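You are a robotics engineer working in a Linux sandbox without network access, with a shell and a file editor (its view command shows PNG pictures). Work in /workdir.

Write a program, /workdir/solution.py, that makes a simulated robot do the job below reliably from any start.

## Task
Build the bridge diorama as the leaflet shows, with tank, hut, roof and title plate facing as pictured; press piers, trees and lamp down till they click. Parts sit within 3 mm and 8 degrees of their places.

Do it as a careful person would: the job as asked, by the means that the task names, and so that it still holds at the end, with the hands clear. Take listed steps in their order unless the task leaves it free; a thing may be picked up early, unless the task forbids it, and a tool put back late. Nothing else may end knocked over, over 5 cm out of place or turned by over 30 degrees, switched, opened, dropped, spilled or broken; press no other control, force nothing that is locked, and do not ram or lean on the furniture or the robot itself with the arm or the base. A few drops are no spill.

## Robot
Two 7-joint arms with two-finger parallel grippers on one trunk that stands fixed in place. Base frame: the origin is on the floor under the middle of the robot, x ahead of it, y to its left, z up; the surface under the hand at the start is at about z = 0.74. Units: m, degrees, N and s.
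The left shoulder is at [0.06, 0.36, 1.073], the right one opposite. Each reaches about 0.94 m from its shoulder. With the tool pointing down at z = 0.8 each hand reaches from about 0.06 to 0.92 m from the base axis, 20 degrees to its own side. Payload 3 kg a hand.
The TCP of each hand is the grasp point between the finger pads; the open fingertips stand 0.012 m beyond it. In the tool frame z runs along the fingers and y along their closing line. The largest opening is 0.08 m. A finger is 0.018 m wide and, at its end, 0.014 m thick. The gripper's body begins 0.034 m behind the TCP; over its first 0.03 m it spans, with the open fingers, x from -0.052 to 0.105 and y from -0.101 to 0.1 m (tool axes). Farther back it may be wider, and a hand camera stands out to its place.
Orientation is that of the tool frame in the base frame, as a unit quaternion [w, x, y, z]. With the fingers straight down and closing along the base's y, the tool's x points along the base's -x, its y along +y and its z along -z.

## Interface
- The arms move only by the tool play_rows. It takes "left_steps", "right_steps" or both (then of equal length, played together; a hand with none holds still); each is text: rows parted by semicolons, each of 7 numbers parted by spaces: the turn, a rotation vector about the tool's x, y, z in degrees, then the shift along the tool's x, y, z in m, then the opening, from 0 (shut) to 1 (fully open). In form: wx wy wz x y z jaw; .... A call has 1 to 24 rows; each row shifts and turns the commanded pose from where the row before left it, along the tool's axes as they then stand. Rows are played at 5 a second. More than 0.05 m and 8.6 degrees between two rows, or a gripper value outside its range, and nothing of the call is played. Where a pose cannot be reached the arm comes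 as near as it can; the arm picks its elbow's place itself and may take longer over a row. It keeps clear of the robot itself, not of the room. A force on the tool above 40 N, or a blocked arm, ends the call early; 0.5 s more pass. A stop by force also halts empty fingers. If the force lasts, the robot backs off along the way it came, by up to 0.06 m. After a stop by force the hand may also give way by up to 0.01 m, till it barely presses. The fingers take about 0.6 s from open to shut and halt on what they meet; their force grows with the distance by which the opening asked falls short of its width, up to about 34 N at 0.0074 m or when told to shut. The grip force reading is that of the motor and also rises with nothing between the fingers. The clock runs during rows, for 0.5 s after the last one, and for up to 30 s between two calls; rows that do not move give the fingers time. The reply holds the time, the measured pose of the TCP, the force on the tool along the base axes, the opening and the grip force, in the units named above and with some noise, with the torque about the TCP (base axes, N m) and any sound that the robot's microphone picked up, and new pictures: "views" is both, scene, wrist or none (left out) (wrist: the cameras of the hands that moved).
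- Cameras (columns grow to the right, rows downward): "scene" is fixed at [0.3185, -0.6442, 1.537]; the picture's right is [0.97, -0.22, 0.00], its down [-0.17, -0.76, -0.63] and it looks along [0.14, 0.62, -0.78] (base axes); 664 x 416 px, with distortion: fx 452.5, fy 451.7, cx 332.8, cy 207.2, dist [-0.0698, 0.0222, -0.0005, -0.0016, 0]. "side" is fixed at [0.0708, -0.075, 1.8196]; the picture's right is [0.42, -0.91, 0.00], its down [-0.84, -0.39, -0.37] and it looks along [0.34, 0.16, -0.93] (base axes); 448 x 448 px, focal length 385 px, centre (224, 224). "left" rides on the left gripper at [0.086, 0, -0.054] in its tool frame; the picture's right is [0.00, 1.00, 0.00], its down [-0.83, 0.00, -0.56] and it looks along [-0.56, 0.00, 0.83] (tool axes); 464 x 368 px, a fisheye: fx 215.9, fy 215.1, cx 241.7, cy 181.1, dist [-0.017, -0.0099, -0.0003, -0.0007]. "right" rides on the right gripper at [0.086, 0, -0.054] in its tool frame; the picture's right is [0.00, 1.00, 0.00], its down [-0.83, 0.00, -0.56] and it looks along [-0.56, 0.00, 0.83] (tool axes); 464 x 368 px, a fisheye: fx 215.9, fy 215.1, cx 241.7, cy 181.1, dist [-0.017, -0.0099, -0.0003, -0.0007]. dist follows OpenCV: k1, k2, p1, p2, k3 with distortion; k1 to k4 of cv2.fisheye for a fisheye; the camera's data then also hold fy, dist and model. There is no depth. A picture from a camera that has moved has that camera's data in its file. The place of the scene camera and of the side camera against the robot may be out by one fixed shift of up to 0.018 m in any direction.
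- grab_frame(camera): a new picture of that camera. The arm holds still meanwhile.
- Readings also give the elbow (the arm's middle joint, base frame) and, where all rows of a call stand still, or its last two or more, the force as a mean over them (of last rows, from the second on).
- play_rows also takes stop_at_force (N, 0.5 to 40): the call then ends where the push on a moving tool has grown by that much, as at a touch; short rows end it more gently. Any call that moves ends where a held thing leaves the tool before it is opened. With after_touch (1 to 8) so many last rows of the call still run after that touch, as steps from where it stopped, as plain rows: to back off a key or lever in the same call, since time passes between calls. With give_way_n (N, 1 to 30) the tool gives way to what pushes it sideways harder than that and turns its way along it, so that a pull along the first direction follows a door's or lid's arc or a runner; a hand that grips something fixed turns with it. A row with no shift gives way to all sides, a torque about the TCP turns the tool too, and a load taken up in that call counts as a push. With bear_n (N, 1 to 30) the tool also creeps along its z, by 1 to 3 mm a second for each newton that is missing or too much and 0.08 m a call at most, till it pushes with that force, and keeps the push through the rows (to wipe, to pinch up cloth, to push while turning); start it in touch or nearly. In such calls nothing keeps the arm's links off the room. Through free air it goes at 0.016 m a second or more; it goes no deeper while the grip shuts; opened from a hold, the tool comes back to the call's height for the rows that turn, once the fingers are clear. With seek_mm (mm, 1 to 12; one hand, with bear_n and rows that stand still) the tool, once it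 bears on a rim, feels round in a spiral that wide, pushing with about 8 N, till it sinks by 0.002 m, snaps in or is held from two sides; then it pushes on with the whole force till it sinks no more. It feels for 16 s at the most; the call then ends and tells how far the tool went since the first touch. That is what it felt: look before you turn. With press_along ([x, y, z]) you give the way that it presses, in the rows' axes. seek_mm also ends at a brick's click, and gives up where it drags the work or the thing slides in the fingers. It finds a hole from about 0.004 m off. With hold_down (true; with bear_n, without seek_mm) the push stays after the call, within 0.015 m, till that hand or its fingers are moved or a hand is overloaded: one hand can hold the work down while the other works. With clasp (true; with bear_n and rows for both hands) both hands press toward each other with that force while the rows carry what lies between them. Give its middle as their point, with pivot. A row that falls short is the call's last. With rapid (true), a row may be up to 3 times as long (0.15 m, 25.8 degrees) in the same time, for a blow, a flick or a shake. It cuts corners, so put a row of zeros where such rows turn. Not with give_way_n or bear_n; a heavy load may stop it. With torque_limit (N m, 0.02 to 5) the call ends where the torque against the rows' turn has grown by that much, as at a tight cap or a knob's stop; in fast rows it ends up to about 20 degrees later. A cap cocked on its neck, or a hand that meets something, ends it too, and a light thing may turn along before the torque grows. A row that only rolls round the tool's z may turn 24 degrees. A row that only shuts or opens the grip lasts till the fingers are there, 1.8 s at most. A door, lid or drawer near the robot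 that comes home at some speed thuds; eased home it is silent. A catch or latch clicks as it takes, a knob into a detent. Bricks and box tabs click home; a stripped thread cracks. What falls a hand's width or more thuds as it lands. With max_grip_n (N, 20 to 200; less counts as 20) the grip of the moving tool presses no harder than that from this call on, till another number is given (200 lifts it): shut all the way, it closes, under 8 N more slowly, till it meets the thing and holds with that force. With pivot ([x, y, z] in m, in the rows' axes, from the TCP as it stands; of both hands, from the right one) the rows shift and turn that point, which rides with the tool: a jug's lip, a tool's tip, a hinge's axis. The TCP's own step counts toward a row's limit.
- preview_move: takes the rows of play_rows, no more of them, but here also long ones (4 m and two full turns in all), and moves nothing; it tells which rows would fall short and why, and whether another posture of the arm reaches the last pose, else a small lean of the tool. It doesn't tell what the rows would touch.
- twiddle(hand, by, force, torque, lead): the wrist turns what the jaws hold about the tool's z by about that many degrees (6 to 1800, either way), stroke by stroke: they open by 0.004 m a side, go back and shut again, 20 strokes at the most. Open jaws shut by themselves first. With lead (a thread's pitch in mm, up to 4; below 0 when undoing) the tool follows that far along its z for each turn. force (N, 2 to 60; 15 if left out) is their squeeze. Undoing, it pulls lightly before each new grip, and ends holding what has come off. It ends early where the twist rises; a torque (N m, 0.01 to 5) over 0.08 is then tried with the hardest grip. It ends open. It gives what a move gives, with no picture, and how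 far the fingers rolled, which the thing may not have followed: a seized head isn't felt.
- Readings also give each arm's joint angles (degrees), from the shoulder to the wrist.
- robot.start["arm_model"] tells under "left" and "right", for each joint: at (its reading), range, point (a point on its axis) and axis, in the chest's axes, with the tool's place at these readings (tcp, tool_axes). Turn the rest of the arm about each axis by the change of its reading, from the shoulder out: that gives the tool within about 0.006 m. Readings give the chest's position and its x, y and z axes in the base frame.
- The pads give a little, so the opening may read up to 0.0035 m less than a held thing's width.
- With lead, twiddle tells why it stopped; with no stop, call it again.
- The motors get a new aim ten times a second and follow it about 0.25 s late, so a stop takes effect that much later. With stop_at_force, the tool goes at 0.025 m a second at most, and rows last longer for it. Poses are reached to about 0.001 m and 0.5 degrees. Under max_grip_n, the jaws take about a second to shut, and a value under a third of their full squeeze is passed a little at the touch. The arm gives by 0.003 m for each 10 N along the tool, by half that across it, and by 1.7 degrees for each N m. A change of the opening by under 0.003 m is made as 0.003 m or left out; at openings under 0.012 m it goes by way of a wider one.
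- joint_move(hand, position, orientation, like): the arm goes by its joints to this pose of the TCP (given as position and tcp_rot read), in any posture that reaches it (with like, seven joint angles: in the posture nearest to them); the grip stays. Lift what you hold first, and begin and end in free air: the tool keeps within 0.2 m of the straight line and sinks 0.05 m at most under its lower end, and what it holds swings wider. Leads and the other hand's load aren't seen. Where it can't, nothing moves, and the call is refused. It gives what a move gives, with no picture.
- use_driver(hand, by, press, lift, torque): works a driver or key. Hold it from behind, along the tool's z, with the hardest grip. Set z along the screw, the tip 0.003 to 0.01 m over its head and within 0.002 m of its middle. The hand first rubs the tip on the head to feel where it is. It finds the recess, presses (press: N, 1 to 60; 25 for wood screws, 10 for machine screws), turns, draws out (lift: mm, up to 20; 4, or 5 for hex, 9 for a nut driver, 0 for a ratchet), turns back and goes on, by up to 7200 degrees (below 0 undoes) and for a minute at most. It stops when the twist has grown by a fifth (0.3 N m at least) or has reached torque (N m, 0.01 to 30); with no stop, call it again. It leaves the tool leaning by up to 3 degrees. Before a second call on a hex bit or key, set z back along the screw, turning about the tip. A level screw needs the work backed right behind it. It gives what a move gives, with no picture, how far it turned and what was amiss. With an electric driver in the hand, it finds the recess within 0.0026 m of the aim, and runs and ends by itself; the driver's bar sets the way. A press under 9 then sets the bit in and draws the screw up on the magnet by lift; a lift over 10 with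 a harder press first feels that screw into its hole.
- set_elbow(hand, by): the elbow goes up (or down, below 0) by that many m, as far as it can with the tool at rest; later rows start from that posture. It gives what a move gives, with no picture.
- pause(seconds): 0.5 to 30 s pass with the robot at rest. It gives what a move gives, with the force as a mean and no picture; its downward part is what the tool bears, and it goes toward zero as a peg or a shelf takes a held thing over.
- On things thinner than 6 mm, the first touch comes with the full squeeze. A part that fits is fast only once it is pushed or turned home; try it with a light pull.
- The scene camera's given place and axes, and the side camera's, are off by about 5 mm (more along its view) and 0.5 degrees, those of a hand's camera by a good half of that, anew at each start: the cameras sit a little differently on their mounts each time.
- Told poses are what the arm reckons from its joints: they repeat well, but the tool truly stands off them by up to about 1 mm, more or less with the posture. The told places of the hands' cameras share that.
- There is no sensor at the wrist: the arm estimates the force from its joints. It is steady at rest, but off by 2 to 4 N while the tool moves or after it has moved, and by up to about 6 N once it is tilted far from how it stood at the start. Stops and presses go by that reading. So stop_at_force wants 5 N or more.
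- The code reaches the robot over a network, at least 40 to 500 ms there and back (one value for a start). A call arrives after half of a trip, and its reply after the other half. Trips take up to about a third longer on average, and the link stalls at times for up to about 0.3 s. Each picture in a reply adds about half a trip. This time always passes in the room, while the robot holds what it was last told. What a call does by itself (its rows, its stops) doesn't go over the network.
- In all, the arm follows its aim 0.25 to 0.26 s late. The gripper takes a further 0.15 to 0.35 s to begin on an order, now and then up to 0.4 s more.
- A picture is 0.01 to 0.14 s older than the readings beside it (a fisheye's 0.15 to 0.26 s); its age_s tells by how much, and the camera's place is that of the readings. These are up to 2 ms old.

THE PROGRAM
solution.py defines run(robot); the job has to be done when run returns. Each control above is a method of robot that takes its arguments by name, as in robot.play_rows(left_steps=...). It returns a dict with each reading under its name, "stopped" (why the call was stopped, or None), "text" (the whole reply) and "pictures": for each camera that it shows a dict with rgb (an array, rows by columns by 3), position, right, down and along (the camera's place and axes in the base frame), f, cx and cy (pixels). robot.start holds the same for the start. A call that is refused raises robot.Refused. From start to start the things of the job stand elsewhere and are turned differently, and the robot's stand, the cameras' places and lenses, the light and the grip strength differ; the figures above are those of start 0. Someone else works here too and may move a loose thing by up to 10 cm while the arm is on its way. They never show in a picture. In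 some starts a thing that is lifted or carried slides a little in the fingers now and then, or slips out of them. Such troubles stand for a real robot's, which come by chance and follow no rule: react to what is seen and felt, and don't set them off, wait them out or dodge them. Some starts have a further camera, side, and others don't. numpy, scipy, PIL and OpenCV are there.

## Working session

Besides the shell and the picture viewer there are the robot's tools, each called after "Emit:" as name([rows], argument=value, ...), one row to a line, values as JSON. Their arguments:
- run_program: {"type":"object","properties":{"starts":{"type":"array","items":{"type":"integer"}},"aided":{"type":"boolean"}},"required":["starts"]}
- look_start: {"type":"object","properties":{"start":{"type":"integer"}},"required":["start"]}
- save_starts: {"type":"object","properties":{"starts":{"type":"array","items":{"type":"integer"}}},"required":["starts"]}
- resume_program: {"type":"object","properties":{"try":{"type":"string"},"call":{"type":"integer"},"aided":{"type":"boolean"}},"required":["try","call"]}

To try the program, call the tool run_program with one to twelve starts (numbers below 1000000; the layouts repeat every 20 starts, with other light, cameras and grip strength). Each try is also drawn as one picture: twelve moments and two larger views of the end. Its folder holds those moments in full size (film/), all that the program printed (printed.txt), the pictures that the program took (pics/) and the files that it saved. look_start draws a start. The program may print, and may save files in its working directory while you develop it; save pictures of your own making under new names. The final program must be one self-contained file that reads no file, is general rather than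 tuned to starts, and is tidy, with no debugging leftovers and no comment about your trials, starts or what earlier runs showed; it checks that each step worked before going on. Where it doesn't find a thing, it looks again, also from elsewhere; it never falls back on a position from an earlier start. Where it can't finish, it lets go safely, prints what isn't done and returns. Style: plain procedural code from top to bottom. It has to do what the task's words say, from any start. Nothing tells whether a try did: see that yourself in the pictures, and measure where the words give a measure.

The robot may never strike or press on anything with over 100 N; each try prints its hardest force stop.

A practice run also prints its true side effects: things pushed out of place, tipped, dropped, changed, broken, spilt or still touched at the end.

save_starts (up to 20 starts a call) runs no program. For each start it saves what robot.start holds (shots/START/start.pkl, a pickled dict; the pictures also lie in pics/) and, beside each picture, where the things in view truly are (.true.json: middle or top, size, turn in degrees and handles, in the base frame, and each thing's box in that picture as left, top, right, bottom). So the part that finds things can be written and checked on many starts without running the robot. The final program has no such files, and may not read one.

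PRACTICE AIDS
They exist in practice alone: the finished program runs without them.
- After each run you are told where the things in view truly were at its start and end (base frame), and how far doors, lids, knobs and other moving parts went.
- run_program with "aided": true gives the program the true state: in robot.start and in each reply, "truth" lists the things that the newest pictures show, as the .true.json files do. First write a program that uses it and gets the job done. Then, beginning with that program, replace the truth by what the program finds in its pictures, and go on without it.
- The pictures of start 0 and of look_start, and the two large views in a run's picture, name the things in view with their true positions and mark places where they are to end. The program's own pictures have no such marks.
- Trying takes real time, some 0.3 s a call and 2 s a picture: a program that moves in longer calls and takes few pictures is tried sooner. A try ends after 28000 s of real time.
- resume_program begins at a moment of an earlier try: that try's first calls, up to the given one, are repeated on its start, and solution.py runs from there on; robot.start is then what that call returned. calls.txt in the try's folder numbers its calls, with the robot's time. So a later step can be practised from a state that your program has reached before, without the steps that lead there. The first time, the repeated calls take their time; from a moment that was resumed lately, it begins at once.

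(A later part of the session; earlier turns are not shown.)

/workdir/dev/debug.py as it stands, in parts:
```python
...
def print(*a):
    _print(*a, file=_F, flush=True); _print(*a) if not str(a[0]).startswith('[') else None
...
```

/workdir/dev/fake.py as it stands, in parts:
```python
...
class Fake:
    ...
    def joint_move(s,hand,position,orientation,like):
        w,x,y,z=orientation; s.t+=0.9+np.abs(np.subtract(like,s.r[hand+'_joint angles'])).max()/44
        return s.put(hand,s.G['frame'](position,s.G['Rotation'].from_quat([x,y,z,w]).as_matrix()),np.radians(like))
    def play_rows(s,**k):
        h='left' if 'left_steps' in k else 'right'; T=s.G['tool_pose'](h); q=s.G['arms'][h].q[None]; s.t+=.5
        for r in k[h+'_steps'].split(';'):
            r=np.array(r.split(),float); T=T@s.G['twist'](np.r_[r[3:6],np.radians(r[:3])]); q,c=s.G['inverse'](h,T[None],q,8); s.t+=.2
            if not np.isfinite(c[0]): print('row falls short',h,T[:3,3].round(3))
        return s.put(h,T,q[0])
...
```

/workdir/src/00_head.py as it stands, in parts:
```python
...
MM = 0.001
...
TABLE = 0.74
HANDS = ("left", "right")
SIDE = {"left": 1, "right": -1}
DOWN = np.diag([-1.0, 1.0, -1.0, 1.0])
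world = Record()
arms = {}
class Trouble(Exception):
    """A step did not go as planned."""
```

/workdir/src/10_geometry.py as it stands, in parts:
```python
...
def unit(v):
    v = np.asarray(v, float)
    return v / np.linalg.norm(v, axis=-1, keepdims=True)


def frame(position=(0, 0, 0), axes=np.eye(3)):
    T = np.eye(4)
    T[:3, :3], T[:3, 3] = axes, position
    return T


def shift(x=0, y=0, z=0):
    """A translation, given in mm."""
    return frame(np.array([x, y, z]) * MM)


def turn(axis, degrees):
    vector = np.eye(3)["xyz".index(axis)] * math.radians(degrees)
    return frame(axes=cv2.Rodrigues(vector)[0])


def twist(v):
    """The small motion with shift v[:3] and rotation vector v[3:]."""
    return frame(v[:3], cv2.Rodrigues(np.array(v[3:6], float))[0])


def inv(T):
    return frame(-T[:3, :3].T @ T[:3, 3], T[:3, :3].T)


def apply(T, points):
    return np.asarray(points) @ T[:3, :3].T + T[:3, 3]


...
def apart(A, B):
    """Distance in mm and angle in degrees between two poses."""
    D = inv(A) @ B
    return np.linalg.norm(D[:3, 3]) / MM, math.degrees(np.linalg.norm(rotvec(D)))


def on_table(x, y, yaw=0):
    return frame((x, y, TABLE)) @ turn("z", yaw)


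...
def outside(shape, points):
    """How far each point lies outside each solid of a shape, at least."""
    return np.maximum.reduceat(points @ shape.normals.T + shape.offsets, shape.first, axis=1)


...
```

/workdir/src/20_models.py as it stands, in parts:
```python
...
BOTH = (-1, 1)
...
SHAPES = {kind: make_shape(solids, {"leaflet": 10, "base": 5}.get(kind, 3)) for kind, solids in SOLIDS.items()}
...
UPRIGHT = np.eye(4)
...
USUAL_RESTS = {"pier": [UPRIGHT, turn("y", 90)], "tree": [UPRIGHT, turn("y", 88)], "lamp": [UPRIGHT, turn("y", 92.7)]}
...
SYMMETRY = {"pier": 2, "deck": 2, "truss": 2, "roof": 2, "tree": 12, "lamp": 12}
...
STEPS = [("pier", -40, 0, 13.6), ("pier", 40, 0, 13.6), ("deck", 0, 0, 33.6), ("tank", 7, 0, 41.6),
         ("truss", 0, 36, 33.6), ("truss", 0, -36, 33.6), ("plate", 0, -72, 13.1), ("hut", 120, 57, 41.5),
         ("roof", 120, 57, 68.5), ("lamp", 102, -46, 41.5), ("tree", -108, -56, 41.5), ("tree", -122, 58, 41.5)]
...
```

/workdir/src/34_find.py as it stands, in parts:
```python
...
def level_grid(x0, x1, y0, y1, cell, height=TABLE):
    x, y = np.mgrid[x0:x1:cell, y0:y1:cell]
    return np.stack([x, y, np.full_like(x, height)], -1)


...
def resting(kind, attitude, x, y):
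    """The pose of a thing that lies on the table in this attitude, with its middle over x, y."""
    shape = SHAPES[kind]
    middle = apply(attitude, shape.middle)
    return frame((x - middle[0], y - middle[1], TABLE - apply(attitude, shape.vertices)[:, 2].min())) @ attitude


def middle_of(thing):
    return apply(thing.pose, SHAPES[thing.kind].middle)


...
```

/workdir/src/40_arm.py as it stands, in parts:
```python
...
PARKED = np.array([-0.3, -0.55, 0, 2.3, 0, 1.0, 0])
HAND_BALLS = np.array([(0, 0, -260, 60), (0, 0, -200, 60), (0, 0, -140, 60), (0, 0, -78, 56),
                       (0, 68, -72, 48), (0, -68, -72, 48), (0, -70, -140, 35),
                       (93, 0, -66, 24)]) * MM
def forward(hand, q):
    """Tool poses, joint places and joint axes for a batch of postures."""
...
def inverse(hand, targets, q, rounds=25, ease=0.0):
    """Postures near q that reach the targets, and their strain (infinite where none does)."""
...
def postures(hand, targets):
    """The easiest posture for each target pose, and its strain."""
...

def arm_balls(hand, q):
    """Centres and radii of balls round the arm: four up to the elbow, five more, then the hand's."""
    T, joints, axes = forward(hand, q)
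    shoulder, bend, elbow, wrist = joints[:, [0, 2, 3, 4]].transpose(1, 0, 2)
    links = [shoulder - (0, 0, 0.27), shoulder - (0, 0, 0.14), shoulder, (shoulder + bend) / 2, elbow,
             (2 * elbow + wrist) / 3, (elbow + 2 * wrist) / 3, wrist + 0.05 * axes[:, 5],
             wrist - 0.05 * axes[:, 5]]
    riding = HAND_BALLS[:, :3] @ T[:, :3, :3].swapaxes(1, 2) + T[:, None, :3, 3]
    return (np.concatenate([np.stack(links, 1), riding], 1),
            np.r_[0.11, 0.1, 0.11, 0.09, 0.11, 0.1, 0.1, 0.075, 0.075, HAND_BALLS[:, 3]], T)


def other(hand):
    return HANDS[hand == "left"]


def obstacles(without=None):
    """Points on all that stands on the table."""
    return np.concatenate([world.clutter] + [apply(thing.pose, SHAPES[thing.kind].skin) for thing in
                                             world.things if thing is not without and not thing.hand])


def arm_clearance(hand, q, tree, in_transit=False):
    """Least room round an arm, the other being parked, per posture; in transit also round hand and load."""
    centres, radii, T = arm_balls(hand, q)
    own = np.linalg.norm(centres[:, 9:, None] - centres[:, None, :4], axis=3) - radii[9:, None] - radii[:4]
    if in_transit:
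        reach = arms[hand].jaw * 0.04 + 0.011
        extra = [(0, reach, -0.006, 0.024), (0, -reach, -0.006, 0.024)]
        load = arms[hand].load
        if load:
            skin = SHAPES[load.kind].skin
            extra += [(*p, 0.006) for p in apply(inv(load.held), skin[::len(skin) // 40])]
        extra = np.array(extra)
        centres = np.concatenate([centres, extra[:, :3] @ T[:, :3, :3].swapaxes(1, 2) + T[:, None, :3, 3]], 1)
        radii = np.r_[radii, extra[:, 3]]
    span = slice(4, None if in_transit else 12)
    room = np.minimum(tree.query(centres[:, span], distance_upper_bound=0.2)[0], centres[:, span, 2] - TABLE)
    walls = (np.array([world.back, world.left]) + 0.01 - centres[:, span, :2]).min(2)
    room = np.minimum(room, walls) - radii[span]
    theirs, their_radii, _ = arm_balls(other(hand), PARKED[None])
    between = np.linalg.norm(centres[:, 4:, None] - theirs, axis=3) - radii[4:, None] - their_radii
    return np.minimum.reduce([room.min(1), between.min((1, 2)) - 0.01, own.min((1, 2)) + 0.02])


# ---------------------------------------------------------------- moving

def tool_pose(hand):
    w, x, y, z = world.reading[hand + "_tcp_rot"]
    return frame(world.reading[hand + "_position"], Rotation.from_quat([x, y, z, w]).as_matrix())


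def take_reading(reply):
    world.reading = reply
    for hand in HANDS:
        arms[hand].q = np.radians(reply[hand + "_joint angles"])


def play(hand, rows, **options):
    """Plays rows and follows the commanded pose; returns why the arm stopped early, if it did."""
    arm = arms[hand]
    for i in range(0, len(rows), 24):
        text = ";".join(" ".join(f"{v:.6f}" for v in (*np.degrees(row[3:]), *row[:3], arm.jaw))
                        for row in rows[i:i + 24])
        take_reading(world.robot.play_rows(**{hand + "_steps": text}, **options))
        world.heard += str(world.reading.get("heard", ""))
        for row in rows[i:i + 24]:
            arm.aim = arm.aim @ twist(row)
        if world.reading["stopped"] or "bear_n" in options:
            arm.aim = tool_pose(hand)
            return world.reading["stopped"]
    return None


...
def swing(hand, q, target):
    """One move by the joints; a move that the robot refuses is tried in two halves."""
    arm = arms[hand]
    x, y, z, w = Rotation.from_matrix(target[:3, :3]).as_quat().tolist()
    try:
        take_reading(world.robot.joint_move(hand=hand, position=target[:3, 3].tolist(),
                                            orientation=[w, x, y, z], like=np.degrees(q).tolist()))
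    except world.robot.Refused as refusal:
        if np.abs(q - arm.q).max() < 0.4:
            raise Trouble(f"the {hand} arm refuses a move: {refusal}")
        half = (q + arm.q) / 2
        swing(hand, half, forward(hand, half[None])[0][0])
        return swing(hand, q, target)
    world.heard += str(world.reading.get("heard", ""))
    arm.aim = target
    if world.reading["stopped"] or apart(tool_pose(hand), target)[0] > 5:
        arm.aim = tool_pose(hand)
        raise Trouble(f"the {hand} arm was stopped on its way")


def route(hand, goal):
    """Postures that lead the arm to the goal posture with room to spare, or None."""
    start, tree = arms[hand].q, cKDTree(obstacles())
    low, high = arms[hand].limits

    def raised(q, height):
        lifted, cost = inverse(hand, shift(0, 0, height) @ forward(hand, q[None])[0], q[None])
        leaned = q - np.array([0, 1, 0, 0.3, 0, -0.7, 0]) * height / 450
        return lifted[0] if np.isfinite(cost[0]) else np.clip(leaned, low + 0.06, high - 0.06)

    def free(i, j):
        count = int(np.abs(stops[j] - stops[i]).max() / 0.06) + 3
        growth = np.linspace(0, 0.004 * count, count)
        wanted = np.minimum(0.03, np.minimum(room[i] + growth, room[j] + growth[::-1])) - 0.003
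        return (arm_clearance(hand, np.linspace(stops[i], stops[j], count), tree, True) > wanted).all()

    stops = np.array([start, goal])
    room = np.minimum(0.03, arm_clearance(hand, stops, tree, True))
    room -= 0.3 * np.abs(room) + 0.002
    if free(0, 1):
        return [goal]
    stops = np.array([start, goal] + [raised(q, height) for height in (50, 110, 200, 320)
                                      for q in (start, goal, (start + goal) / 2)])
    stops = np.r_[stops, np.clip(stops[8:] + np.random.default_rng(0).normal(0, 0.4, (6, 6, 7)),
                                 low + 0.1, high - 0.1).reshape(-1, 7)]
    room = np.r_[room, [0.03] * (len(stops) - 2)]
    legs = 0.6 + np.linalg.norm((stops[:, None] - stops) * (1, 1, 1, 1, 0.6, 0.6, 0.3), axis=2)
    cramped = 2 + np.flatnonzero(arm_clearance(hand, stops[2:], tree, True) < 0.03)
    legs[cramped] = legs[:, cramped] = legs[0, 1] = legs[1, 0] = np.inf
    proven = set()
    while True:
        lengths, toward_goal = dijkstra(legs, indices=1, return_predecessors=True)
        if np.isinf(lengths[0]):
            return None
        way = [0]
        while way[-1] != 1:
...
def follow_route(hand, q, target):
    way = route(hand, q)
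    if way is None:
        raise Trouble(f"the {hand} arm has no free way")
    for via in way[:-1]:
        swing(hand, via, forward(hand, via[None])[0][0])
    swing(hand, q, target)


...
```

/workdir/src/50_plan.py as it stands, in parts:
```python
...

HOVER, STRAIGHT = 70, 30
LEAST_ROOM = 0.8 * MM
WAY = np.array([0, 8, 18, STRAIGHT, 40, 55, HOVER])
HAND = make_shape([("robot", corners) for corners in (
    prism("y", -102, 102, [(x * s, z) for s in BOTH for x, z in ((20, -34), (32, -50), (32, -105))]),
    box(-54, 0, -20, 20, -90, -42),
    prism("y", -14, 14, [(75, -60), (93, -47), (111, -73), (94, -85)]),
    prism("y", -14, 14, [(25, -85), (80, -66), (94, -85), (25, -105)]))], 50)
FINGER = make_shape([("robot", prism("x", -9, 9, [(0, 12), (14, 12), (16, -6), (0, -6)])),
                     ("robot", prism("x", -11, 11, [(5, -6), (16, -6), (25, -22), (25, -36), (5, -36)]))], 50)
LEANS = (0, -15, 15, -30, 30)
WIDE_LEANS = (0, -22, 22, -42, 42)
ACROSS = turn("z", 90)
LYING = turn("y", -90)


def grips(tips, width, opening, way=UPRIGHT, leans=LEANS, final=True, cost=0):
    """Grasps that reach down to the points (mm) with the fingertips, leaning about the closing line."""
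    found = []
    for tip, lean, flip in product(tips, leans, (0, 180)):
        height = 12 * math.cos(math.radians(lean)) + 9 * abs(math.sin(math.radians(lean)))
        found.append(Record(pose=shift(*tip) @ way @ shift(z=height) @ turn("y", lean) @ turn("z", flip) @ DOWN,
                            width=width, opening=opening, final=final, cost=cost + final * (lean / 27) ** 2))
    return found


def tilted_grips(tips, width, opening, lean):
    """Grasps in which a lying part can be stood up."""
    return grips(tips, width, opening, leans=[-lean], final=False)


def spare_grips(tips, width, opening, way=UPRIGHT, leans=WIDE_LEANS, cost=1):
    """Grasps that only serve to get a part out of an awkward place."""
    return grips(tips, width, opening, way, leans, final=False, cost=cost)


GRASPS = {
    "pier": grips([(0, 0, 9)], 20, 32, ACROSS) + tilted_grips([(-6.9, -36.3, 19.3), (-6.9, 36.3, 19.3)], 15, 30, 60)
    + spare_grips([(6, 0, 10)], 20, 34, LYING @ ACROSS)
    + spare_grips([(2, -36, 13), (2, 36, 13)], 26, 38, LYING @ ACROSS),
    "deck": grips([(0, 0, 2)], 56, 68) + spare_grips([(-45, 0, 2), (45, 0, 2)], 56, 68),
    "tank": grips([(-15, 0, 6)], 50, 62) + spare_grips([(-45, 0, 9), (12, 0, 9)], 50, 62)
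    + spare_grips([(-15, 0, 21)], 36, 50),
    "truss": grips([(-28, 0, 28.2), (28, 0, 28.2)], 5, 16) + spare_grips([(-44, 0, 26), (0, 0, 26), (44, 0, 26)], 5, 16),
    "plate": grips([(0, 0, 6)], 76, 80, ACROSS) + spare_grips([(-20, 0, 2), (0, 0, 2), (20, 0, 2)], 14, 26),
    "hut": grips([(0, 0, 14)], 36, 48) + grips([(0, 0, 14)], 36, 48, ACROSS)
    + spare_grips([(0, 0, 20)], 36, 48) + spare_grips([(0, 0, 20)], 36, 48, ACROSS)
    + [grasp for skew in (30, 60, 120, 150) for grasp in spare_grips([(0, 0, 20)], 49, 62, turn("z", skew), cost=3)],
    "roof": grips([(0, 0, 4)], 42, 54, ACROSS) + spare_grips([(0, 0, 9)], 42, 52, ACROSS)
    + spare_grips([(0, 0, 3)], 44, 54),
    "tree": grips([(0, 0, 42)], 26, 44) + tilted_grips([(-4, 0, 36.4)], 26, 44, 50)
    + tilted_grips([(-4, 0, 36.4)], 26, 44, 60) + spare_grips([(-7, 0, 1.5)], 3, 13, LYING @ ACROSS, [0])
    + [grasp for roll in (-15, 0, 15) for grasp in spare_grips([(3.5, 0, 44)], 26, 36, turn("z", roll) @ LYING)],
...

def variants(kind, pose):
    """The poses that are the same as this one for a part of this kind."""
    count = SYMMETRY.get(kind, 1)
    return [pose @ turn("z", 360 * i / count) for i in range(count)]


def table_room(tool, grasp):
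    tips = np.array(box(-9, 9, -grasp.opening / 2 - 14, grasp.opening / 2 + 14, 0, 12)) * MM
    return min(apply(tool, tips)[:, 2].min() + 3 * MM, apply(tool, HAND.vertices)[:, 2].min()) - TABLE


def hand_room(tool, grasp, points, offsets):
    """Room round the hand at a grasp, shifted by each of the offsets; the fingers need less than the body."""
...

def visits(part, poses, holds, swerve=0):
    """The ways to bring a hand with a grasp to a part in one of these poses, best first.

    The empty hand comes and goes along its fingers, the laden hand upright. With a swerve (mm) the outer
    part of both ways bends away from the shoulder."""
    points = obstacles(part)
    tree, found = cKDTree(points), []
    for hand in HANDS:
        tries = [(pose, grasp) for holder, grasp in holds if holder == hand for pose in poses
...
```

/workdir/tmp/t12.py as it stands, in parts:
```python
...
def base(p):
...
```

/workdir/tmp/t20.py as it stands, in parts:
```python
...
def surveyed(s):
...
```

```bash
cd /workdir && cp -r src src_bak1 && python3 - <<'EOF'
import re
def sub(path, old, new, count=1):
    s=open(path).read(); assert s.count(old)>=1, (path, old[:60]); open(path,'w').write(s.replace(old,new,count))
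a='src/40_arm.py'
s=open(a).read()
i=s.index('def arm_balls'); j=s.index('def other(hand)')
s=s[:i]+'''def arm_balls(hand, q):
    """Centres and radii of balls: four up to the elbow, eight down to the flange, then on hand and load."""
    T, joints, axes = forward(hand, q)
    shoulder, bend, elbow, wrist = joints[:, [0, 2, 3, 4]].transpose(1, 0, 2)
    links = [shoulder - (0, 0, 0.27), shoulder - (0, 0, 0.14), shoulder, (shoulder + bend) / 2, elbow,
             (2 * elbow + wrist) / 3, (elbow + 2 * wrist) / 3, wrist + 0.05 * axes[:, 5],
             wrist - 0.05 * axes[:, 5]]
    riders = np.r_[HAND_BALLS, [(0, side * (arms[hand].jaw * 0.04 + 0.011), -0.006, 0.024) for side in BOTH]]
    load = arms[hand].load
    if load:
        skin = SHAPES[load.kind].skin
        riders = np.r_[riders, [(*point, 0.006) for point in apply(inv(load.held), skin[::len(skin) // 40])]]
    riding = riders[:, :3] @ T[:, :3, :3].swapaxes(1, 2) + T[:, None, :3, 3]
    return (np.concatenate([np.stack(links, 1), riding], 1),
            np.r_[0.11, 0.1, 0.11, 0.09, 0.11, 0.1, 0.1, 0.075, 0.075, riders[:, 3]])


'''+s[j:]
i=s.index('def arm_clearance'); j=s.index('# ---------------------------------------------------------------- moving')
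s=s[:i]+'''def arm_clearance(hand, q, tree, in_transit=False, beside=PARKED):
    """Least room round an arm per posture, the other arm standing beside it; in transit also round the hand."""
    centres, radii = arm_balls(hand, q)
    own = np.linalg.norm(centres[:, 9:17, None] - centres[:, None, :4], axis=3) - radii[9:17, None] - radii[:4]
    span = slice(4, None if in_transit else 12)
    room = np.minimum(tree.query(centres[:, span], distance_upper_bound=0.2)[0], centres[:, span, 2] - TABLE)
    walls = (np.array([world.back, world.left]) + 0.01 - centres[:, span, :2]).min(2)
    room = np.minimum(room, walls) - radii[span]
    theirs, their_radii = arm_balls(other(hand), np.atleast_2d(beside))
    between = np.linalg.norm(centres[:, 4:, None] - theirs[:, None], axis=3) - radii[4:, None] - their_radii
    return np.minimum.reduce([room.min(1), between.min((1, 2)) - 0.01, own.min((1, 2)) + 0.02])


'''+s[j:]
open(a,'w').write(s)
sub(a,'''def play(hand, rows, **options):''','''def take_reply(hand, reply):
    """Notes what a move has reported; returns why the arm stopped early, if it did."""
    take_reading(reply)
    world.heard += str(reply.get("heard", ""))
    if reply["stopped"]:
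        arms[hand].aim = tool_pose(hand)
        if arms[hand].load and "left the tool" in reply["stopped"]:
            raise Trouble(f"the {arms[hand].load.kind} has slipped out of the fingers")
    return reply["stopped"]


def play(hand, rows, **options):''')
sub(a,'''        take_reading(world.robot.play_rows(**{hand + "_steps": text}, **options))
        world.heard += str(world.reading.get("heard", ""))
        for row in rows[i:i + 24]:
            arm.aim = arm.aim @ twist(row)
        if world.reading["stopped"] or "bear_n" in options:
            arm.aim = tool_pose(hand)
            return world.reading["stopped"]
    return None''','''        if take_reply(hand, world.robot.play_rows(**{hand + "_steps": text}, **options)):
            return world.reading["stopped"]
        for row in rows[i:i + 24]:
            arm.aim = arm.aim @ twist(row)
    return None''')
sub(a,'''        take_reading(world.robot.joint_move(hand=hand, position=target[:3, 3].tolist(),
                                            orientation=[w, x, y, z], like=np.degrees(q).tolist()))
''','''        reply = world.robot.joint_move(hand=hand, position=target[:3, 3].tolist(),
                                       orientation=[w, x, y, z], like=np.degrees(q).tolist())
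''')
sub(a,'''    world.heard += str(world.reading.get("heard", ""))
    arm.aim = target
    if world.reading["stopped"] or apart(tool_pose(hand), target)[0] > 5:''','''    arm.aim = target
    if take_reply(hand, reply) or apart(tool_pose(hand), target)[0] > 5:''')
sub(a,'def route(hand, goal):','def route(hand, goal, beside=PARKED):')
sub(a,'np.linspace(stops[i], stops[j], count), tree, True)','np.linspace(stops[i], stops[j], count), tree, True, beside)')
sub(a,'arm_clearance(hand, stops, tree, True))','arm_clearance(hand, stops, tree, True, beside))')
sub(a,'arm_clearance(hand, stops[2:], tree, True)','arm_clearance(hand, stops[2:], tree, True, beside)')
sub(a,'    way = route(hand, q)\n','    way = route(hand, q, arms[other(hand)].q)\n')

p='src/50_plan.py'
s=open(p).read()
i=s.index('LEANS = (0'); j=s.index('def variants')
s=s[:i]+'''ACROSS = turn("z", 90)


def grips(tips, width, opening, way=UPRIGHT, leans=(0, -15, 15, -30, 30), final=True):
    """Grasps that reach down to the points (mm) with the fingertips, leaning about the closing line."""
    found = []
    for tip, lean, flip in product(tips, leans, (0, 180)):
        height = 12 * math.cos(math.radians(lean)) + 9 * abs(math.sin(math.radians(lean)))
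        found.append(Record(pose=shift(*tip) @ way @ shift(z=height) @ turn("y", lean) @ turn("z", flip) @ DOWN,
                            width=width, opening=opening, final=final, cost=final * (lean / 27) ** 2))
    return found


def tilted_grips(tips, width, opening, leans):
    """Grasps in which a lying part can be stood up."""
    return grips(tips, width, opening, leans=[-lean for lean in leans], final=False)


GRASPS = {
    "pier": grips([(0, 0, 9)], 20, 32, ACROSS) + tilted_grips([(-6.9, -36.3, 19.3), (-6.9, 36.3, 19.3)], 15, 30, [60]),
    "deck": grips([(0, 0, 2)], 56, 68),
    "tank": grips([(-15, 0, 6)], 50, 62),
    "truss": grips([(-28, 0, 28.2), (28, 0, 28.2)], 5, 16),
    "plate": grips([(0, 0, 6)], 76, 80, ACROSS),
    "hut": grips([(0, 0, 14)], 36, 48) + grips([(0, 0, 14)], 36, 48, ACROSS),
    "roof": grips([(0, 0, 4)], 42, 54, ACROSS),
    "tree": grips([(0, 0, 42)], 26, 44) + tilted_grips([(-4, 0, 36.4)], 26, 44, [50, 60]),
    "lamp": grips([(0, 0, 32)], 4, 32) + tilted_grips([(-9, 0, 29.2)], 4, 32, [47])
    + tilted_grips([(-9, 0, 27)], 4, 32, [60]),
}
# Points (mm) round which a part can be pinched to get it out of an awkward place or attitude.
PINCHES = {
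    "pier": [(0, y, 10) for y in (-36, -15, 15, 36)], "deck": [(x, 0, 5) for x in (-55, 0, 55)],
    "tank": [(-45, 0, 12), (-18, 0, 14), (12, 0, 12)], "plate": [(x, 0, 5) for x in (-26, 0, 26)],
    "truss": [(x, 0, z) for x in (-42, 0, 42) for z in (4, 30)], "hut": [(0, 0, 9), (0, 0, 25)],
    "roof": [(0, 0, 9)], "tree": [(0, 0, 44)], "lamp": [(0, 0, 10), (0, 0, 36)],
}


'''+s[j:]
i=s.index('def visits'); 
s=s[:i]+'''def pinches(kind, pose, crooked):
    """Grasps from many sides on a part in any pose; crooked ones also meet its faces at an angle."""
    shape, found = SHAPES[kind], []
    closings = [pose[:3, i] for i in range(3)]
    if SYMMETRY.get(kind, 1) > 2:
        closings = [unit(np.cross(pose[:3, 2], (1e-6, 0, 1))), pose[:3, 2]]
    skews, rolls = ((0, -20, 20, -40, 40), (0, -14, 14)) if crooked else ([0], [0])
    for point, closing in product(PINCHES[kind], [line for line in closings if abs(line[2]) < 0.7]):
        level = unit(np.cross(closing, (0, 0, 1)))
        centre = frame(apply(pose, np.array(point) * MM), np.array([level, closing, np.cross(level, closing)]).T)
        for skew, roll, lean, flip, back in product(skews, rolls, (0, -22, 22, -42, 42), (0, 180), (0, 8)):
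            tool = centre @ turn("z", skew) @ turn("x", roll) @ turn("y", lean) @ turn("z", flip) @ DOWN
            local = apply(inv(tool) @ pose, shape.skin) / MM
            between = local[(np.abs(local[:, 0]) < 11) & (local[:, 2] < 13), 1]
            grasp = Record(width=np.ptp(between), opening=min(80, np.ptp(between) + 12), final=False)
            tool = tool @ shift(y=(between.min() + between.max()) / 2)
            back = max(back, (4.2 - table_room(tool, grasp) / MM) / -tool[2, 2])
            grasp.pose = inv(pose) @ tool @ shift(z=-back)
            grasp.cost = (skew / 25) ** 2 + (roll / 12) ** 2 + back / 10 + 20 * math.dist(point * np.array(MM), shape.middle)
            if grasp.width < 77 and back < 11 and outside(HAND, apply(inv(grasp.pose), shape.skin)).min() > 2 * MM:
                found.append(grasp)
    return found


def visits(part, poses, holds, swerve=0):
    """The ways to bring a hand with a grasp to a part in one of these poses, best first.

    The empty hand comes and goes along its fingers, the laden hand upright. With a swerve (mm) the outer
    part of both ways bends away from the shoulder."""
    points = obstacles(part)
    tree, found = cKDTree(points), []
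    for hand in HANDS:
        tries = [(pose, grasp) for holder, grasp in holds if holder == hand for pose in poses
                 if table_room(pose @ grasp.pose, grasp) > 4 * MM]
        if not tries:
            continue
        tools = np.array([pose @ grasp.pose for pose, grasp in tries])
        outward = unit((tools[:, :3, 3] - arms[hand].points[0]) * (1, 1, 0))
        bend = outward[:, None] * (np.maximum(0, WAY - STRAIGHT) * swerve / (HOVER - STRAIGHT))[:, None]
        behind, above = (bend - tools[:, None, :3, 2] * WAY[:, None]) * MM, (bend + np.outer(WAY, (0, 0, 1))) * MM
        q, cost = postures(hand, tools)
        arm_room, hovers = arm_clearance(hand, q, tree), []
        for offsets in (behind, above):
            hover = tools.copy()
            hover[:, :3, 3] += offsets[:, -1]
            q_hover, cost_hover = inverse(hand, hover, q, 14, 0.03)
            cost, arm_room = np.maximum(cost, cost_hover), np.minimum(arm_room, arm_clearance(hand, q_hover, tree))
            hovers.append(list(zip(q_hover, hover)))
        for i in np.flatnonzero(np.isfinite(cost) & (arm_room > 0.01)):
            pose, grasp = tries[i]
            room = hand_room(tools[i], grasp, points, np.r_[behind[i], above[i]])
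            if swerve:
                carried = apply(pose, SHAPES[part.kind].skin[::3]) + above[i, WAY > STRAIGHT, None]
                room = min(room, tree.query(carried, distance_upper_bound=0.02)[0].min() - 3 * MM)
            if room > LEAST_ROOM:
                line_of_sight = np.linspace((tools[i] @ arms[hand].mount)[:3, 3], apply(pose, SHAPES[part.kind].middle), 20)
                hidden = tree.query(line_of_sight[:15])[0].min() < 4 * MM
                crowding = 3 * math.exp(-room / 0.0025) + max(0, 1 - arm_room[i] / 0.04)
                found.append(Record(hand=hand, grasp=grasp, pose=pose, behind=hovers[0][i], above=hovers[1][i],
                                    cost=cost[i] + crowding + 2 * hidden + swerve / 50))
    return sorted(found, key=lambda visit: visit.cost + visit.grasp.cost)


def ways_to_pick(part, poses, grasps):
    """The visits that take up a part with one of these grasps; for a held part, the hold that it is in."""
    if part.hand:
        return [Record(hand=part.hand, grasp=part.grasp, cost=0)]
    holds = list(product(HANDS, grasps))
    return visits(part, poses, holds) or visits(part, poses, holds, swerve=60)


def cheapest(moves):
    """The best of some moves, each being its cost, its first visit and its second."""
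    return min(moves, key=lambda move: move[0], default=(np.inf, None, None))


def pairs(firsts, seconds):
    """The moves that begin with one of the first visits and end with one of the second."""
    return [(first.cost + second.cost + first.grasp.cost, first, second) for first in firsts for second in seconds
            if first.hand == second.hand and first.grasp is second.grasp]


def best_holds(found, count=4):
    """Hands and grasps of each hand's best visits."""
    return [(hand, grasp) for hand in HANDS for grasp in
            list({id(visit.grasp): visit.grasp for visit in found if visit.hand == hand}.values())[:count]]


def free_spots(part, hands):
    """Free places on the table to put a part down, those first that suit these hands."""
    radius = SHAPES[part.kind].radius
    spots = level_grid(world.front + radius + 0.025, world.back - 0.2, -0.5, world.left - 0.15, 0.015).reshape(-1, 3)
    room = cKDTree(obstacles(part)[:, :2]).query(spots[:, :2])[0] - radius
    cost = 0.3 * np.linalg.norm(spots - middle_of(part), axis=1) - 3 * np.minimum(room, 0.08)
    for hand in hands:
        cost += 6 * (np.linalg.norm((spots - arms[hand].points[0])[:, :2], axis=1) - 0.5) ** 2
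    cost[room < 0.015] = np.inf
    while np.isfinite(cost.min()):
        spot = spots[cost.argmin()]
        cost[np.linalg.norm(spots - spot, axis=1) < 0.06] = np.inf
        yield spot


def can_rest(kind, attitude, grasp):
    """Whether a part can be put on the table in this attitude and grasp."""
    return table_room(resting(kind, attitude, 0, 0) @ grasp.pose, grasp) > 4 * MM


def relay(part, attitude, picks, next_holds, further_cost=lambda visit: 0):
    """The best move to a free place, in this attitude, from which one of the next holds can be taken."""
    picks, moves = [visit for visit in picks if can_rest(part.kind, attitude, visit.grasp)], []
    spots = free_spots(part, [picks[0].hand, next_holds[0][0]]) if picks and next_holds else []
    for tried, spot in enumerate(spots):
        if tried >= (3 if cheapest(moves)[0] < np.inf else 25):
            break
        lays = [resting(part.kind, turn("z", yaw) @ attitude, *spot[:2]) for yaw in range(0, 360, 30)]
        onward = visits(part, [pose for lay in lays for pose in variants(part.kind, lay)[:1 if attitude is UPRIGHT else None]], next_holds)
        for cost, pick_up, put in pairs(picks, visits(part, lays, best_holds(picks))):
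            alike = variants(part.kind, put.pose)
            cost += min([visit.cost + further_cost(visit) for visit in onward
                         if np.abs(alike - visit.pose).max((1, 2)).min() < 1e-4], default=np.inf)
            moves.append((cost, pick_up, put))
    return cheapest(moves)


def hand_points(grasp):
    """Points on the hand and its fingers in a grasp, in the part's axes."""
    finger = np.concatenate([FINGER.skin + (0, span * MM / 2, 0) for span in (grasp.width, grasp.opening)])
    return apply(grasp.pose, np.r_[HAND.skin, finger, finger * (1, -1, 1)])


def meeting(part, picks):
    """The best move that passes a part to the other hand in mid-air, into a grasp in which it can be stood up."""
    takes = pinches(part.kind, on_table(0, 0), False)
    tree, moves = cKDTree(obstacles(part)), []
    for pick_up in picks[:40]:
        giver, given, taker = pick_up.hand, pick_up.grasp, other(pick_up.hand)
        points, apart_enough = hand_points(given), []
        for take in takes:
            parting = np.r_[np.outer(WAY, -take.pose[:3, 2]), np.outer(WAY, given.pose[:3, 2])] * MM
            room = hand_room(take.pose, take, points, parting)
            apart_enough += [(take.cost - 100 * room, take)] * int(room > 5 * MM)
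        for cost, take in sorted(apart_enough, key=lambda entry: entry[0])[:2]:
            poses = [frame((x, 0.05 * SIDE[giver], TABLE + 0.26)) @ turn("z", yaw * SIDE[taker]) @ turn("y", -pitch)
                     @ turn("z", roll) @ DOWN @ inv(given.pose) for x, yaw, pitch, roll in
                     product([max(0.45, world.front + 0.12)], (50, 90), (20, 50, 80), range(0, 360, 30))]
            q, giving = postures(giver, poses @ given.pose)
            q_take, taking = postures(taker, poses @ take.pose)
            waits = poses @ take.pose @ shift(z=-PARTED)
            q_wait, waiting = inverse(taker, waits, q_take, 14, 0.03)
            q_left, leaving = inverse(giver, poses @ given.pose @ shift(z=-PARTED), q, 14, 0.03)
            room = np.minimum(arm_clearance(taker, q_wait, tree, True, q), arm_clearance(giver, q_left, tree, True, q_take))
            costs = np.maximum(giving, leaving) + np.maximum(taking, waiting) + np.where(room > 0.01, 0.03 / room, np.inf)
            i = costs.argmin()
            moves.append((costs[i] + cost + pick_up.cost + given.cost, pick_up,
                          Record(hand=giver, above=(q[i], poses[i] @ given.pose), pose=poses[i],
                                 taker=Record(hand=taker, grasp=take, behind=(q_wait[i], waits[i])))))
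        if sum(move[0] < np.inf for move in moves) > 4:
            break
    return cheapest(moves)


def plan_move(part, goal):
    """What a part's next move is to end with, and its two visits."""
    kind, grasps = part.kind, GRASPS[part.kind]
    finals = visits(part, variants(kind, goal), [hold for hold in product(HANDS, grasps) if hold[1].final])
    picks = ways_to_pick(part, variants(kind, part.pose), grasps)

    def stand(picks):
        return relay(part, UPRIGHT, picks, best_holds(finals), lambda visit: cheapest(pairs([visit], finals))[0] - visit.cost)

    direct = cheapest(pairs(picks, finals))
    detour = stand(picks) if direct[0] > 4 else direct
    if min(direct[0], detour[0]) < np.inf:
        return ("insert", *direct[1:]) if direct[0] < detour[0] + 2 else ("lay", *detour[1:])
    for crooked in (False, True) if finals else ():
        picks = ways_to_pick(part, [part.pose], pinches(kind, part.pose, crooked))
        detour = stand(picks)
        for rest in USUAL_RESTS.get(kind, [])[1:] if picks and detour[0] == np.inf else []:
            lying = min(variants(kind, rest), key=lambda attitude: (attitude @ picks[0].grasp.pose)[2, 2])
            detour = relay(part, lying, picks, [hold for hold in product(HANDS, grasps) if not hold[1].final])
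        if detour[0] < np.inf:
            return "lay", *detour[1:]
        detour = meeting(part, picks)
        if detour[0] < np.inf:
            return "pass", *detour[1:]
    return None, None, None
'''
s=s.replace('HOVER, STRAIGHT = 70, 30','HOVER, STRAIGHT, PARTED = 70, 30, 130').replace("(25, -105)]))], 50)","(25, -105)]))], 8)").replace("(5, -36)]))], 50)","(5, -36)]))], 5)")
open(p,'w').write(s)
EOF
cat > tmp/t21.py <<'EOF'
__name__='x'; exec(open('/workdir/tmp/t20.py').read())
def run_plan(part,goal):
    o=''
    for _ in range(5):
        t0=time.process_time(); how,a,b=plan_move(part,goal); dt=time.process_time()-t0
        if not how: return o+' !!!FAIL'
        if how=='pass':
            o+=f' {a.hand[0]}{a.cost:.1f}/g{a.grasp.cost:.1f}w{a.grasp.width:.0f} PASS w{b.taker.grasp.width:.0f}({dt:.0f}s)'; part.pose=b.pose; part.hand=b.taker.hand; part.grasp=b.taker.grasp; continue
        tilt=math.degrees(math.acos(min(1,-(b.pose@b.grasp.pose)[2,2])))
        sp=not any(a.grasp is g for g in GRASPS[part.kind])
        o+=f' {a.hand[0]}{a.cost:.1f}{"/P%.1f"%a.grasp.cost if sp else ""}>{b.cost:.1f}t{tilt:.0f}'+(f'({dt:.0f}s)' if dt>4 else ''); part.pose=b.pose
        for post in ([] if part.hand else [a.behind,a.above])+[b.above,b.behind]:
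            arms[a.hand].q=PARKED.copy(); 
            if route(a.hand,post[0]) is None: o+='!noroute'
        part.hand=None
        if how=='insert': return o
    return o+' !!!LOOP'
if sys.argv[0].endswith('t21.py'):
  for s in map(int,sys.argv[1:]):
    surveyed(s); out=[str(s)]; t0=time.process_time()
    for kind,*at in STEPS:
        goal=world.base.pose@shift(*at)
        part=min([t for t in world.things if t.kind==kind and t.seat is None],key=lambda t:np.linalg.norm(middle_of(t)-goal[:3,3]))
        o=run_plan(part,goal)
        part.pose=goal; part.seat=shift(*at); out.append(kind+o)
    print(' | '.join(out),f'{time.process_time()-t0:.0f}s',flush=True)
EOF
export OMP_NUM_THREADS=1 OPENBLAS_NUM_THREADS=1; (python3 tmp/t21.py 5 0 1 2 3 4 6 7 8 9 > tmp/p21a.txt 2>&1 &) ; timeout 560 python3 tmp/t21.py 11 10 12 13 14 15 16 17 18 19 > tmp/p21b.txt 2>&1; cat tmp/p21a.txt tmp/p21b.txt
```

```text
5 | pier l0.6/P1.0>0.1t0 l0.2>0.3t60 l0.1>1.0t0 | pier l1.2>0.1t60 l0.1>1.0t0 | deck l0.0>0.1t0 | tank r0.0>1.0t0 | truss l0.1>0.9t15 | truss l0.1>0.9t15 | plate l0.2>3.1t0 | hut r1.8/P4.9>0.1t44(6s) r0.1>0.2t0 | roof r0.1/P0.5>0.1t0(6s) r0.1>1.0t0 | lamp r0.1/P0.5>0.1t0(6s) r0.5>0.1t47(6s) r0.1>0.1t0 | tree r0.8>0.2t60 l0.3>0.0t0 | tree r1.9>0.1t50 l0.3>0.0t0 50s
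0 | pier r0.7/P1.0>0.1t0(7s) r0.3>0.8t60 l0.3>0.9t0 | pier l2.6>0.2t60 l0.1>1.0t0 | deck l0.2>0.1t0 | tank l0.5>0.8t0 | truss l0.1>0.9t15 | truss l0.2>0.9t15 | plate l0.5>3.2t0 | hut r0.3>0.2t0 | roof r0.1>1.1t0 | lamp r1.5>0.3t47(5s) l0.3>0.1t0(4s) | tree r0.4>0.1t50 r0.1>0.4t0 | tree r0.2/P0.1>0.1t0(6s) r0.1>0.1t50 l0.3>0.0t0 46s
1 | pier l0.0/P0.6>0.0t0(4s) l0.9>0.4t60 l0.0>1.0t0 | pier l2.2>0.1t60 l0.1>1.0t0 | deck l0.0>0.1t0 | tank r0.2>1.0t15 | truss l0.1>0.8t15 | truss l0.1>0.8t15 | plate r1.0>1.4t15 | hut r0.1>0.4t15 | roof l0.3>1.0t0 | lamp r2.4>0.1t60 r0.0>0.2t0 | tree r0.4>0.1t60(4s) r0.0>0.1t0 | tree r0.2>0.1t60 r0.1>0.2t0 33s
2 | pier l0.6/P0.6>0.1t0 l0.4>0.2t60 l0.1>0.9t0 | pier r0.4/P0.6>0.3t0(6s) l0.7>0.2t60 l0.1>1.0t0 | deck l0.4>0.1t0 | tank l0.5>0.8t0 | truss l0.1>0.9t15 | truss l0.1>0.9t15 | plate r0.1>1.6t15 | hut r0.1>0.2t0 | roof r0.1>1.1t0 | lamp r0.6>0.1t60(5s) r0.1>0.2t0 | tree r0.9>0.3t60(4s) l0.2>0.0t0 | tree l1.6>0.2t60 l0.0>0.0t0 39s
3 | pier l2.1>0.7t60 l0.1>1.0t0 | pier l1.6/P1.1>0.1t42 l1.1>1.3t60 l0.1>1.1t0 | deck r0.5>0.2t0 | tank r0.0>1.0t0 | truss l0.5>0.9t15 | truss l0.2>1.0t15 | plate l0.4>3.3t0 | hut l0.4>0.3t0 | roof r0.4>1.0t0 | lamp l0.4/P0.5>0.0t0(5s) l0.1>0.7t60 l0.0>0.2t0 | tree l1.0/P0.2>1.1t66 l0.0>0.3t15 | tree r4.3>0.2t60 l0.4>0.1t0 34s
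4 | pier l0.1/P0.6>0.0t0(6s) l0.0/P0.6>0.0t0(5s) l0.0/P0.6>0.0t0(5s) l0.0/P0.6>0.0t0(5s) l0.0/P0.6>0.0t0(5s) !!!LOOP | pier r1.6>1.6t60 l0.2>1.0t0 | deck l0.0>0.1t0 | tank r0.0>1.0t0 | truss l0.2>0.9t15 | truss l0.2>0.0t15 l0.0>0.8t15 | plate l0.3>3.1t0 | hut r0.2>0.4t15 | roof r0.1>1.2t0 | lamp l1.1>0.3t47(5s) l0.2>0.0t0(6s) | tree r0.7>0.1t60(6s) r0.1>0.1t0 | tree r0.1>0.1t50 r0.1>0.1t0 62s
6 | pier l8.0>0.4t60 l0.1>1.0t0 | pier l0.1/P1.1>0.7t42 l0.9>1.0t60 l0.4>1.5t0 | deck l0.1>0.3t0 | tank r0.1>1.1t0 | truss l0.2>2.1t15 | truss l0.2>1.3t15 | plate l1.2>1.3t15 | hut r0.0>0.5t0 | roof r0.3>1.3t0 | lamp r3.7>0.3t60 r0.1>0.3t0 | tree l0.6/P2.5>0.4t66(5s) l0.4>0.1t0 | tree r1.5>0.1t50 r0.1>0.2t0 33s
7 | pier l0.3>1.0t60 l0.3>1.0t0 | pier l1.2>1.2t60 l0.1>1.0t0 | deck l0.6>0.2t15 | tank r0.0>1.0t0 | truss l0.1>0.9t15 | truss l0.2>0.9t15 | plate l0.3>3.1t0 | hut r0.5>0.2t0 | roof l0.4>1.0t0 | lamp r0.1>0.1t47 r0.1>0.2t0 | tree r0.7/P1.5>0.1t0(12s) r0.1>0.1t50(4s) r0.1>0.3t0 | tree r1.0>0.1t60 l0.3>0.0t0 43s
8 | pier l0.1>0.7t60 l0.0>1.0t0 | pier l1.4>0.7t60 l0.0>1.1t0 | deck l0.0>0.1t0 | tank r0.0>0.9t0 | truss l0.1>1.0t15 | truss l0.1>1.0t15 | plate r0.1>1.6t15 | hut r0.2>0.2t0 | roof r0.2>1.0t15 | lamp r0.5>0.6t60(4s) r0.2>0.1t0(6s) | tree r0.8>0.3t50(4s) l0.2>0.1t0(5s) | tree r0.4>0.5t60(5s) l0.2>0.1t0(5s) 41s
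11 | pier l1.3/P3.7>0.5t42(6s) r0.5>0.2t60 l0.2>0.9t0 | pier l0.2>0.2t60 l0.3>1.1t0 | deck l0.5>0.1t0 | tank l0.4>0.8t0 | truss l0.2>1.8t15 | truss l0.1>1.1t15 | plate l0.3>1.2t15 | hut r0.4>0.5t0 | roof r0.1>1.4t0 | lamp l0.4/P0.5>0.2t0 r0.1>0.2t60 l0.2>0.1t0 | tree r1.0>0.2t50 l0.2>0.1t0 | tree r0.4>0.2t50 l0.2>0.1t0 38s
10 | pier r0.5/P1.1>1.1t0(6s) r1.5>0.8t60 l0.4>1.0t0 | pier l0.6>0.4t60 l0.5>1.1t0 | deck r0.9>0.2t0 | tank l1.0>1.3t15 | truss l0.2>0.9t15 | truss l0.1>1.0t15 | plate l2.1>0.0t15 l0.0>3.2t0 | hut r0.4>0.2t0 | roof l0.5>1.1t0 | lamp r0.0>0.2t47(5s) r0.1>0.1t15 | tree l0.4/P0.2>0.6t22(9s) r0.1>0.1t50(4s) r0.2>0.3t0 | tree r0.6>0.1t60(4s) l0.4>0.0t0 53s
12 | pier r2.1>0.2t60 l0.3>1.0t0 | pier l7.1>0.7t60 l0.1>0.9t0 | deck l0.3>0.1t0 | tank r0.2/P1.3>0.0t22(4s) r0.0>1.0t0 | truss l0.1>1.0t15 | truss l0.1>0.9t15 | plate l0.4>1.3t15 | hut r0.0>0.4t0 | roof l0.5>1.0t0 | lamp r1.2>0.1t47 l0.3>0.0t0 | tree r0.5/P0.1>0.1t0(5s) r0.1>0.2t60 r0.1>0.1t0 | tree r0.7>0.2t60 r0.1>0.2t0 38s
13 | pier l1.6/P1.1>1.0t42 l0.1>0.2t60 l0.2>0.9t0 | pier l3.9>0.2t60 l0.2>1.0t0 | deck l0.3>0.1t0 | tank r0.1>1.1t0 | truss l0.1>0.9t15 | truss l0.2>1.1t15 | plate r1.5>1.8t15 | hut r0.4>0.3t0 | roof l0.3>1.0t0 | lamp l0.5>0.3t47 r0.2>0.3t0 | tree r0.2>0.2t50 l0.2>0.0t15 | tree r0.1/P0.1>0.1t0(6s) r0.1>0.1t50 l0.2>0.0t0 39s
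14 | pier r2.1>1.9t60 r0.4>1.1t0 | pier l0.4/P0.9>0.6t22 l0.1/P0.6>0.0t0 l1.1>2.4t60 l0.0>1.1t0 | deck l0.2>0.1t0 | tank r0.6>1.0t15 | truss l0.2>0.9t15 | truss l0.2>0.9t15 | plate l0.4>3.2t0 | hut r0.3>0.2t0 | roof r0.2>1.0t0 | lamp r1.3>0.5t47(4s) r0.3>0.1t0(5s) | tree l0.6/P0.1>0.2t0(11s) l0.2/P0.1>0.0t0(6s) l0.1>0.1t50 l0.0>0.1t0 | tree r0.5>0.5t50(4s) l0.3>0.1t0(4s) 57s
15 | pier l0.1/P0.6>0.1t0 l0.1>0.2t60 l0.1>1.0t0 | pier r1.9>1.1t60 l0.3>1.0t0 | deck l0.0>0.1t0 | tank r0.0>1.0t0 | truss l0.1>0.9t15 | truss l0.1>0.9t15 | plate r0.2>1.7t15 | hut r0.4>0.2t0 | roof r2.0>1.0t15 | lamp r0.1/P0.5>0.1t0(6s) r0.1>0.1t47(5s) r0.1>0.2t0(4s) | tree r0.6>0.1t50 r0.0>0.3t0 | tree r0.7>0.1t60 l0.3>0.0t0 45s
16 | pier r0.9/P0.6>0.7t0(5s) r0.3>0.8t60 l0.4>1.0t0 | pier l1.4>0.5t60 l0.4>1.0t0 | deck l1.1>0.1t0 | tank r0.4>1.0t0 | truss l0.2>0.9t15 | truss l0.1>0.9t15 | plate l1.0>3.2t30 | hut r0.0>0.2t0 | roof r0.0>1.0t0 | lamp r0.2>0.2t47(4s) r0.1>0.2t0 | tree l1.5/P0.1>0.0t0 l0.0>0.1t50 l0.0>0.3t15 | tree r0.1>0.1t50 l0.3>0.0t0 39s
17 | pier r1.1/P0.9>0.2t22(5s) l0.3/P0.6>0.3t0(5s) r0.9>0.1t60 l0.4>1.0t0 | pier l1.8>0.3t60 l0.2>1.0t0 | deck l0.1>0.1t0 | tank r0.1>1.1t0 | truss l0.1>0.9t15 | truss l0.2>0.9t15 | plate r0.0>3.3t0 | hut r0.1>0.3t0 | roof l0.3>1.0t0 | lamp r0.4/P0.5>0.2t0(8s) l0.3>0.4t60 l0.3>0.1t0 | tree l1.6/P0.9>0.0t0 l0.1>0.1t50 l0.0>0.3t15 | tree r0.2>0.2t60 l0.2>0.0t0 51s
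18 | pier l4.4>0.9t60 l0.1>1.0t0 | pier l0.4>0.9t60 l0.1>1.0t0 | deck l0.1>0.2t15 | tank r0.1>1.0t0 | truss l0.1>0.9t15 | truss l0.1>0.9t15 | plate l0.5>1.8t15 | hut r0.1>0.2t0 | roof l0.2>1.0t0 | lamp r0.4>0.3t47(5s) l0.2>0.1t0(4s) | tree r0.3>0.3t50(4s) l0.3>0.0t0 | tree r0.4>0.1t50 l0.3>0.0t0 34s
19 | pier l2.3>0.2t60 l0.0>1.0t0 | pier l0.4>0.2t60 l0.1>1.0t0 | deck l0.1>0.1t0 | tank r0.0>1.0t0 | truss l0.1>0.9t15 | truss l0.1>0.9t15 | plate l0.8>1.4t15 | hut l0.1>0.3t0 | roof r0.1/P0.8>0.2t22(7s) l0.1>1.1t0 | lamp r0.5>0.8t60(5s) l0.1>0.1t0(5s) | tree r0.7>0.5t60 l0.2>0.0t0 | tree r2.4/P0.9>0.6t66 l0.2>0.1t0 42s
```

```bash
cd /workdir && export OMP_NUM_THREADS=1 OPENBLAS_NUM_THREADS=1; cat > tmp/t38.py <<'EOF'
__name__='x'; exec(open('/workdir/tmp/t20.py').read())
surveyed(4); kind,*at=STEPS[0]; goal=world.base.pose@shift(*at)
part=min([t for t in world.things if t.kind==kind and t.seat is None],key=lambda t:np.linalg.norm(middle_of(t)-goal[:3,3]))
print(world.front,world.back,world.left,middle_of(world.base))
for i in range(3):
    how,a,b=plan_move(part,goal); part.pose=b.pose
    P=ways_to_pick(part,variants(kind,part.pose),GRASPS[kind])
    print(how,b.pose[:3,3],b.pose[:3,:3].round(2).tolist(),[(v.hand,round(v.cost,1),[g is v.grasp for g in GRASPS[kind]].index(True)) for v in P])
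    for t,sp in zip(range(25),free_spots(part,[P[0].hand,'left'])):
        lays=[resting(kind,turn('z',y),*sp[:2]) for y in range(0,360,30)]
        print('  ',sp[:2],len(visits(part,lays,best_holds(P))),end='')
    print()
EOF
python3 tmp/t38.py
```

```text
0.33999999999999997 0.98 0.685 [0.57 0.1  0.77]
lay [0.48 0.33 0.75] [[0.0, -0.5, 0.87], [0.0, 0.87, 0.5], [-1.0, 0.0, 0.0]] [('left', np.float64(0.3), 12)]
   [0.49 0.34] 0   [0.41 0.03] 0   [0.41 0.1 ] 0   [0.65 0.53] 0   [0.67 0.37] 0   [0.68 0.43] 0   [0.64 0.47] 0   [0.7  0.49] 0   [0.7  0.31] 0   [0.73 0.39] 0   [ 0.41 -0.18] 0   [0.74 0.53] 0   [0.74 0.44] 0   [ 0.41 -0.26] 0   [ 0.41 -0.32] 0   [ 0.61 -0.22] 0   [ 0.47 -0.32] 0   [ 0.56 -0.26] 0   [ 0.53 -0.32] 0   [ 0.52 -0.38] 0   [ 0.56 -0.44] 0   [ 0.62 -0.46] 0   [ 0.71 -0.4 ] 0   [ 0.58 -0.5 ] 0   [ 0.77 -0.38] 0
lay [0.48 0.33 0.75] [[0.0, -0.5, 0.87], [0.0, 0.87, 0.5], [-1.0, 0.0, 0.0]] [('left', np.float64(0.3), 12)]
   [0.49 0.34] 0   [0.41 0.03] 0   [0.41 0.1 ] 0   [0.65 0.53] 0   [0.67 0.37] 0   [0.68 0.43] 0   [0.64 0.47] 0   [0.7  0.49] 0   [0.7  0.31] 0   [0.73 0.39] 0   [ 0.41 -0.18] 0   [0.74 0.53] 0   [0.74 0.44] 0   [ 0.41 -0.26] 0   [ 0.41 -0.32] 0   [ 0.61 -0.22] 0   [ 0.47 -0.32] 0   [ 0.56 -0.26] 0   [ 0.53 -0.32] 0   [ 0.52 -0.38] 0   [ 0.56 -0.44] 0   [ 0.62 -0.46] 0   [ 0.71 -0.4 ] 0   [ 0.58 -0.5 ] 0   [ 0.77 -0.38] 0
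lay [0.48 0.33 0.75] [[0.0, -0.5, 0.87], [0.0, 0.87, 0.5], [-1.0, 0.0, 0.0]] [('left', np.float64(0.3), 12)]
   [0.49 0.34] 0   [0.41 0.03] 0   [0.41 0.1 ] 0   [0.65 0.53] 0   [0.67 0.37] 0   [0.68 0.43] 0   [0.64 0.47] 0   [0.7  0.49] 0   [0.7  0.31] 0   [0.73 0.39] 0   [ 0.41 -0.18] 0   [0.74 0.53] 0   [0.74 0.44] 0   [ 0.41 -0.26] 0   [ 0.41 -0.32] 0   [ 0.61 -0.22] 0   [ 0.47 -0.32] 0   [ 0.56 -0.26] 0   [ 0.53 -0.32] 0   [ 0.52 -0.38] 0   [ 0.56 -0.44] 0   [ 0.62 -0.46] 0   [ 0.71 -0.4 ] 0   [ 0.58 -0.5 ] 0   [ 0.77 -0.38] 0
```

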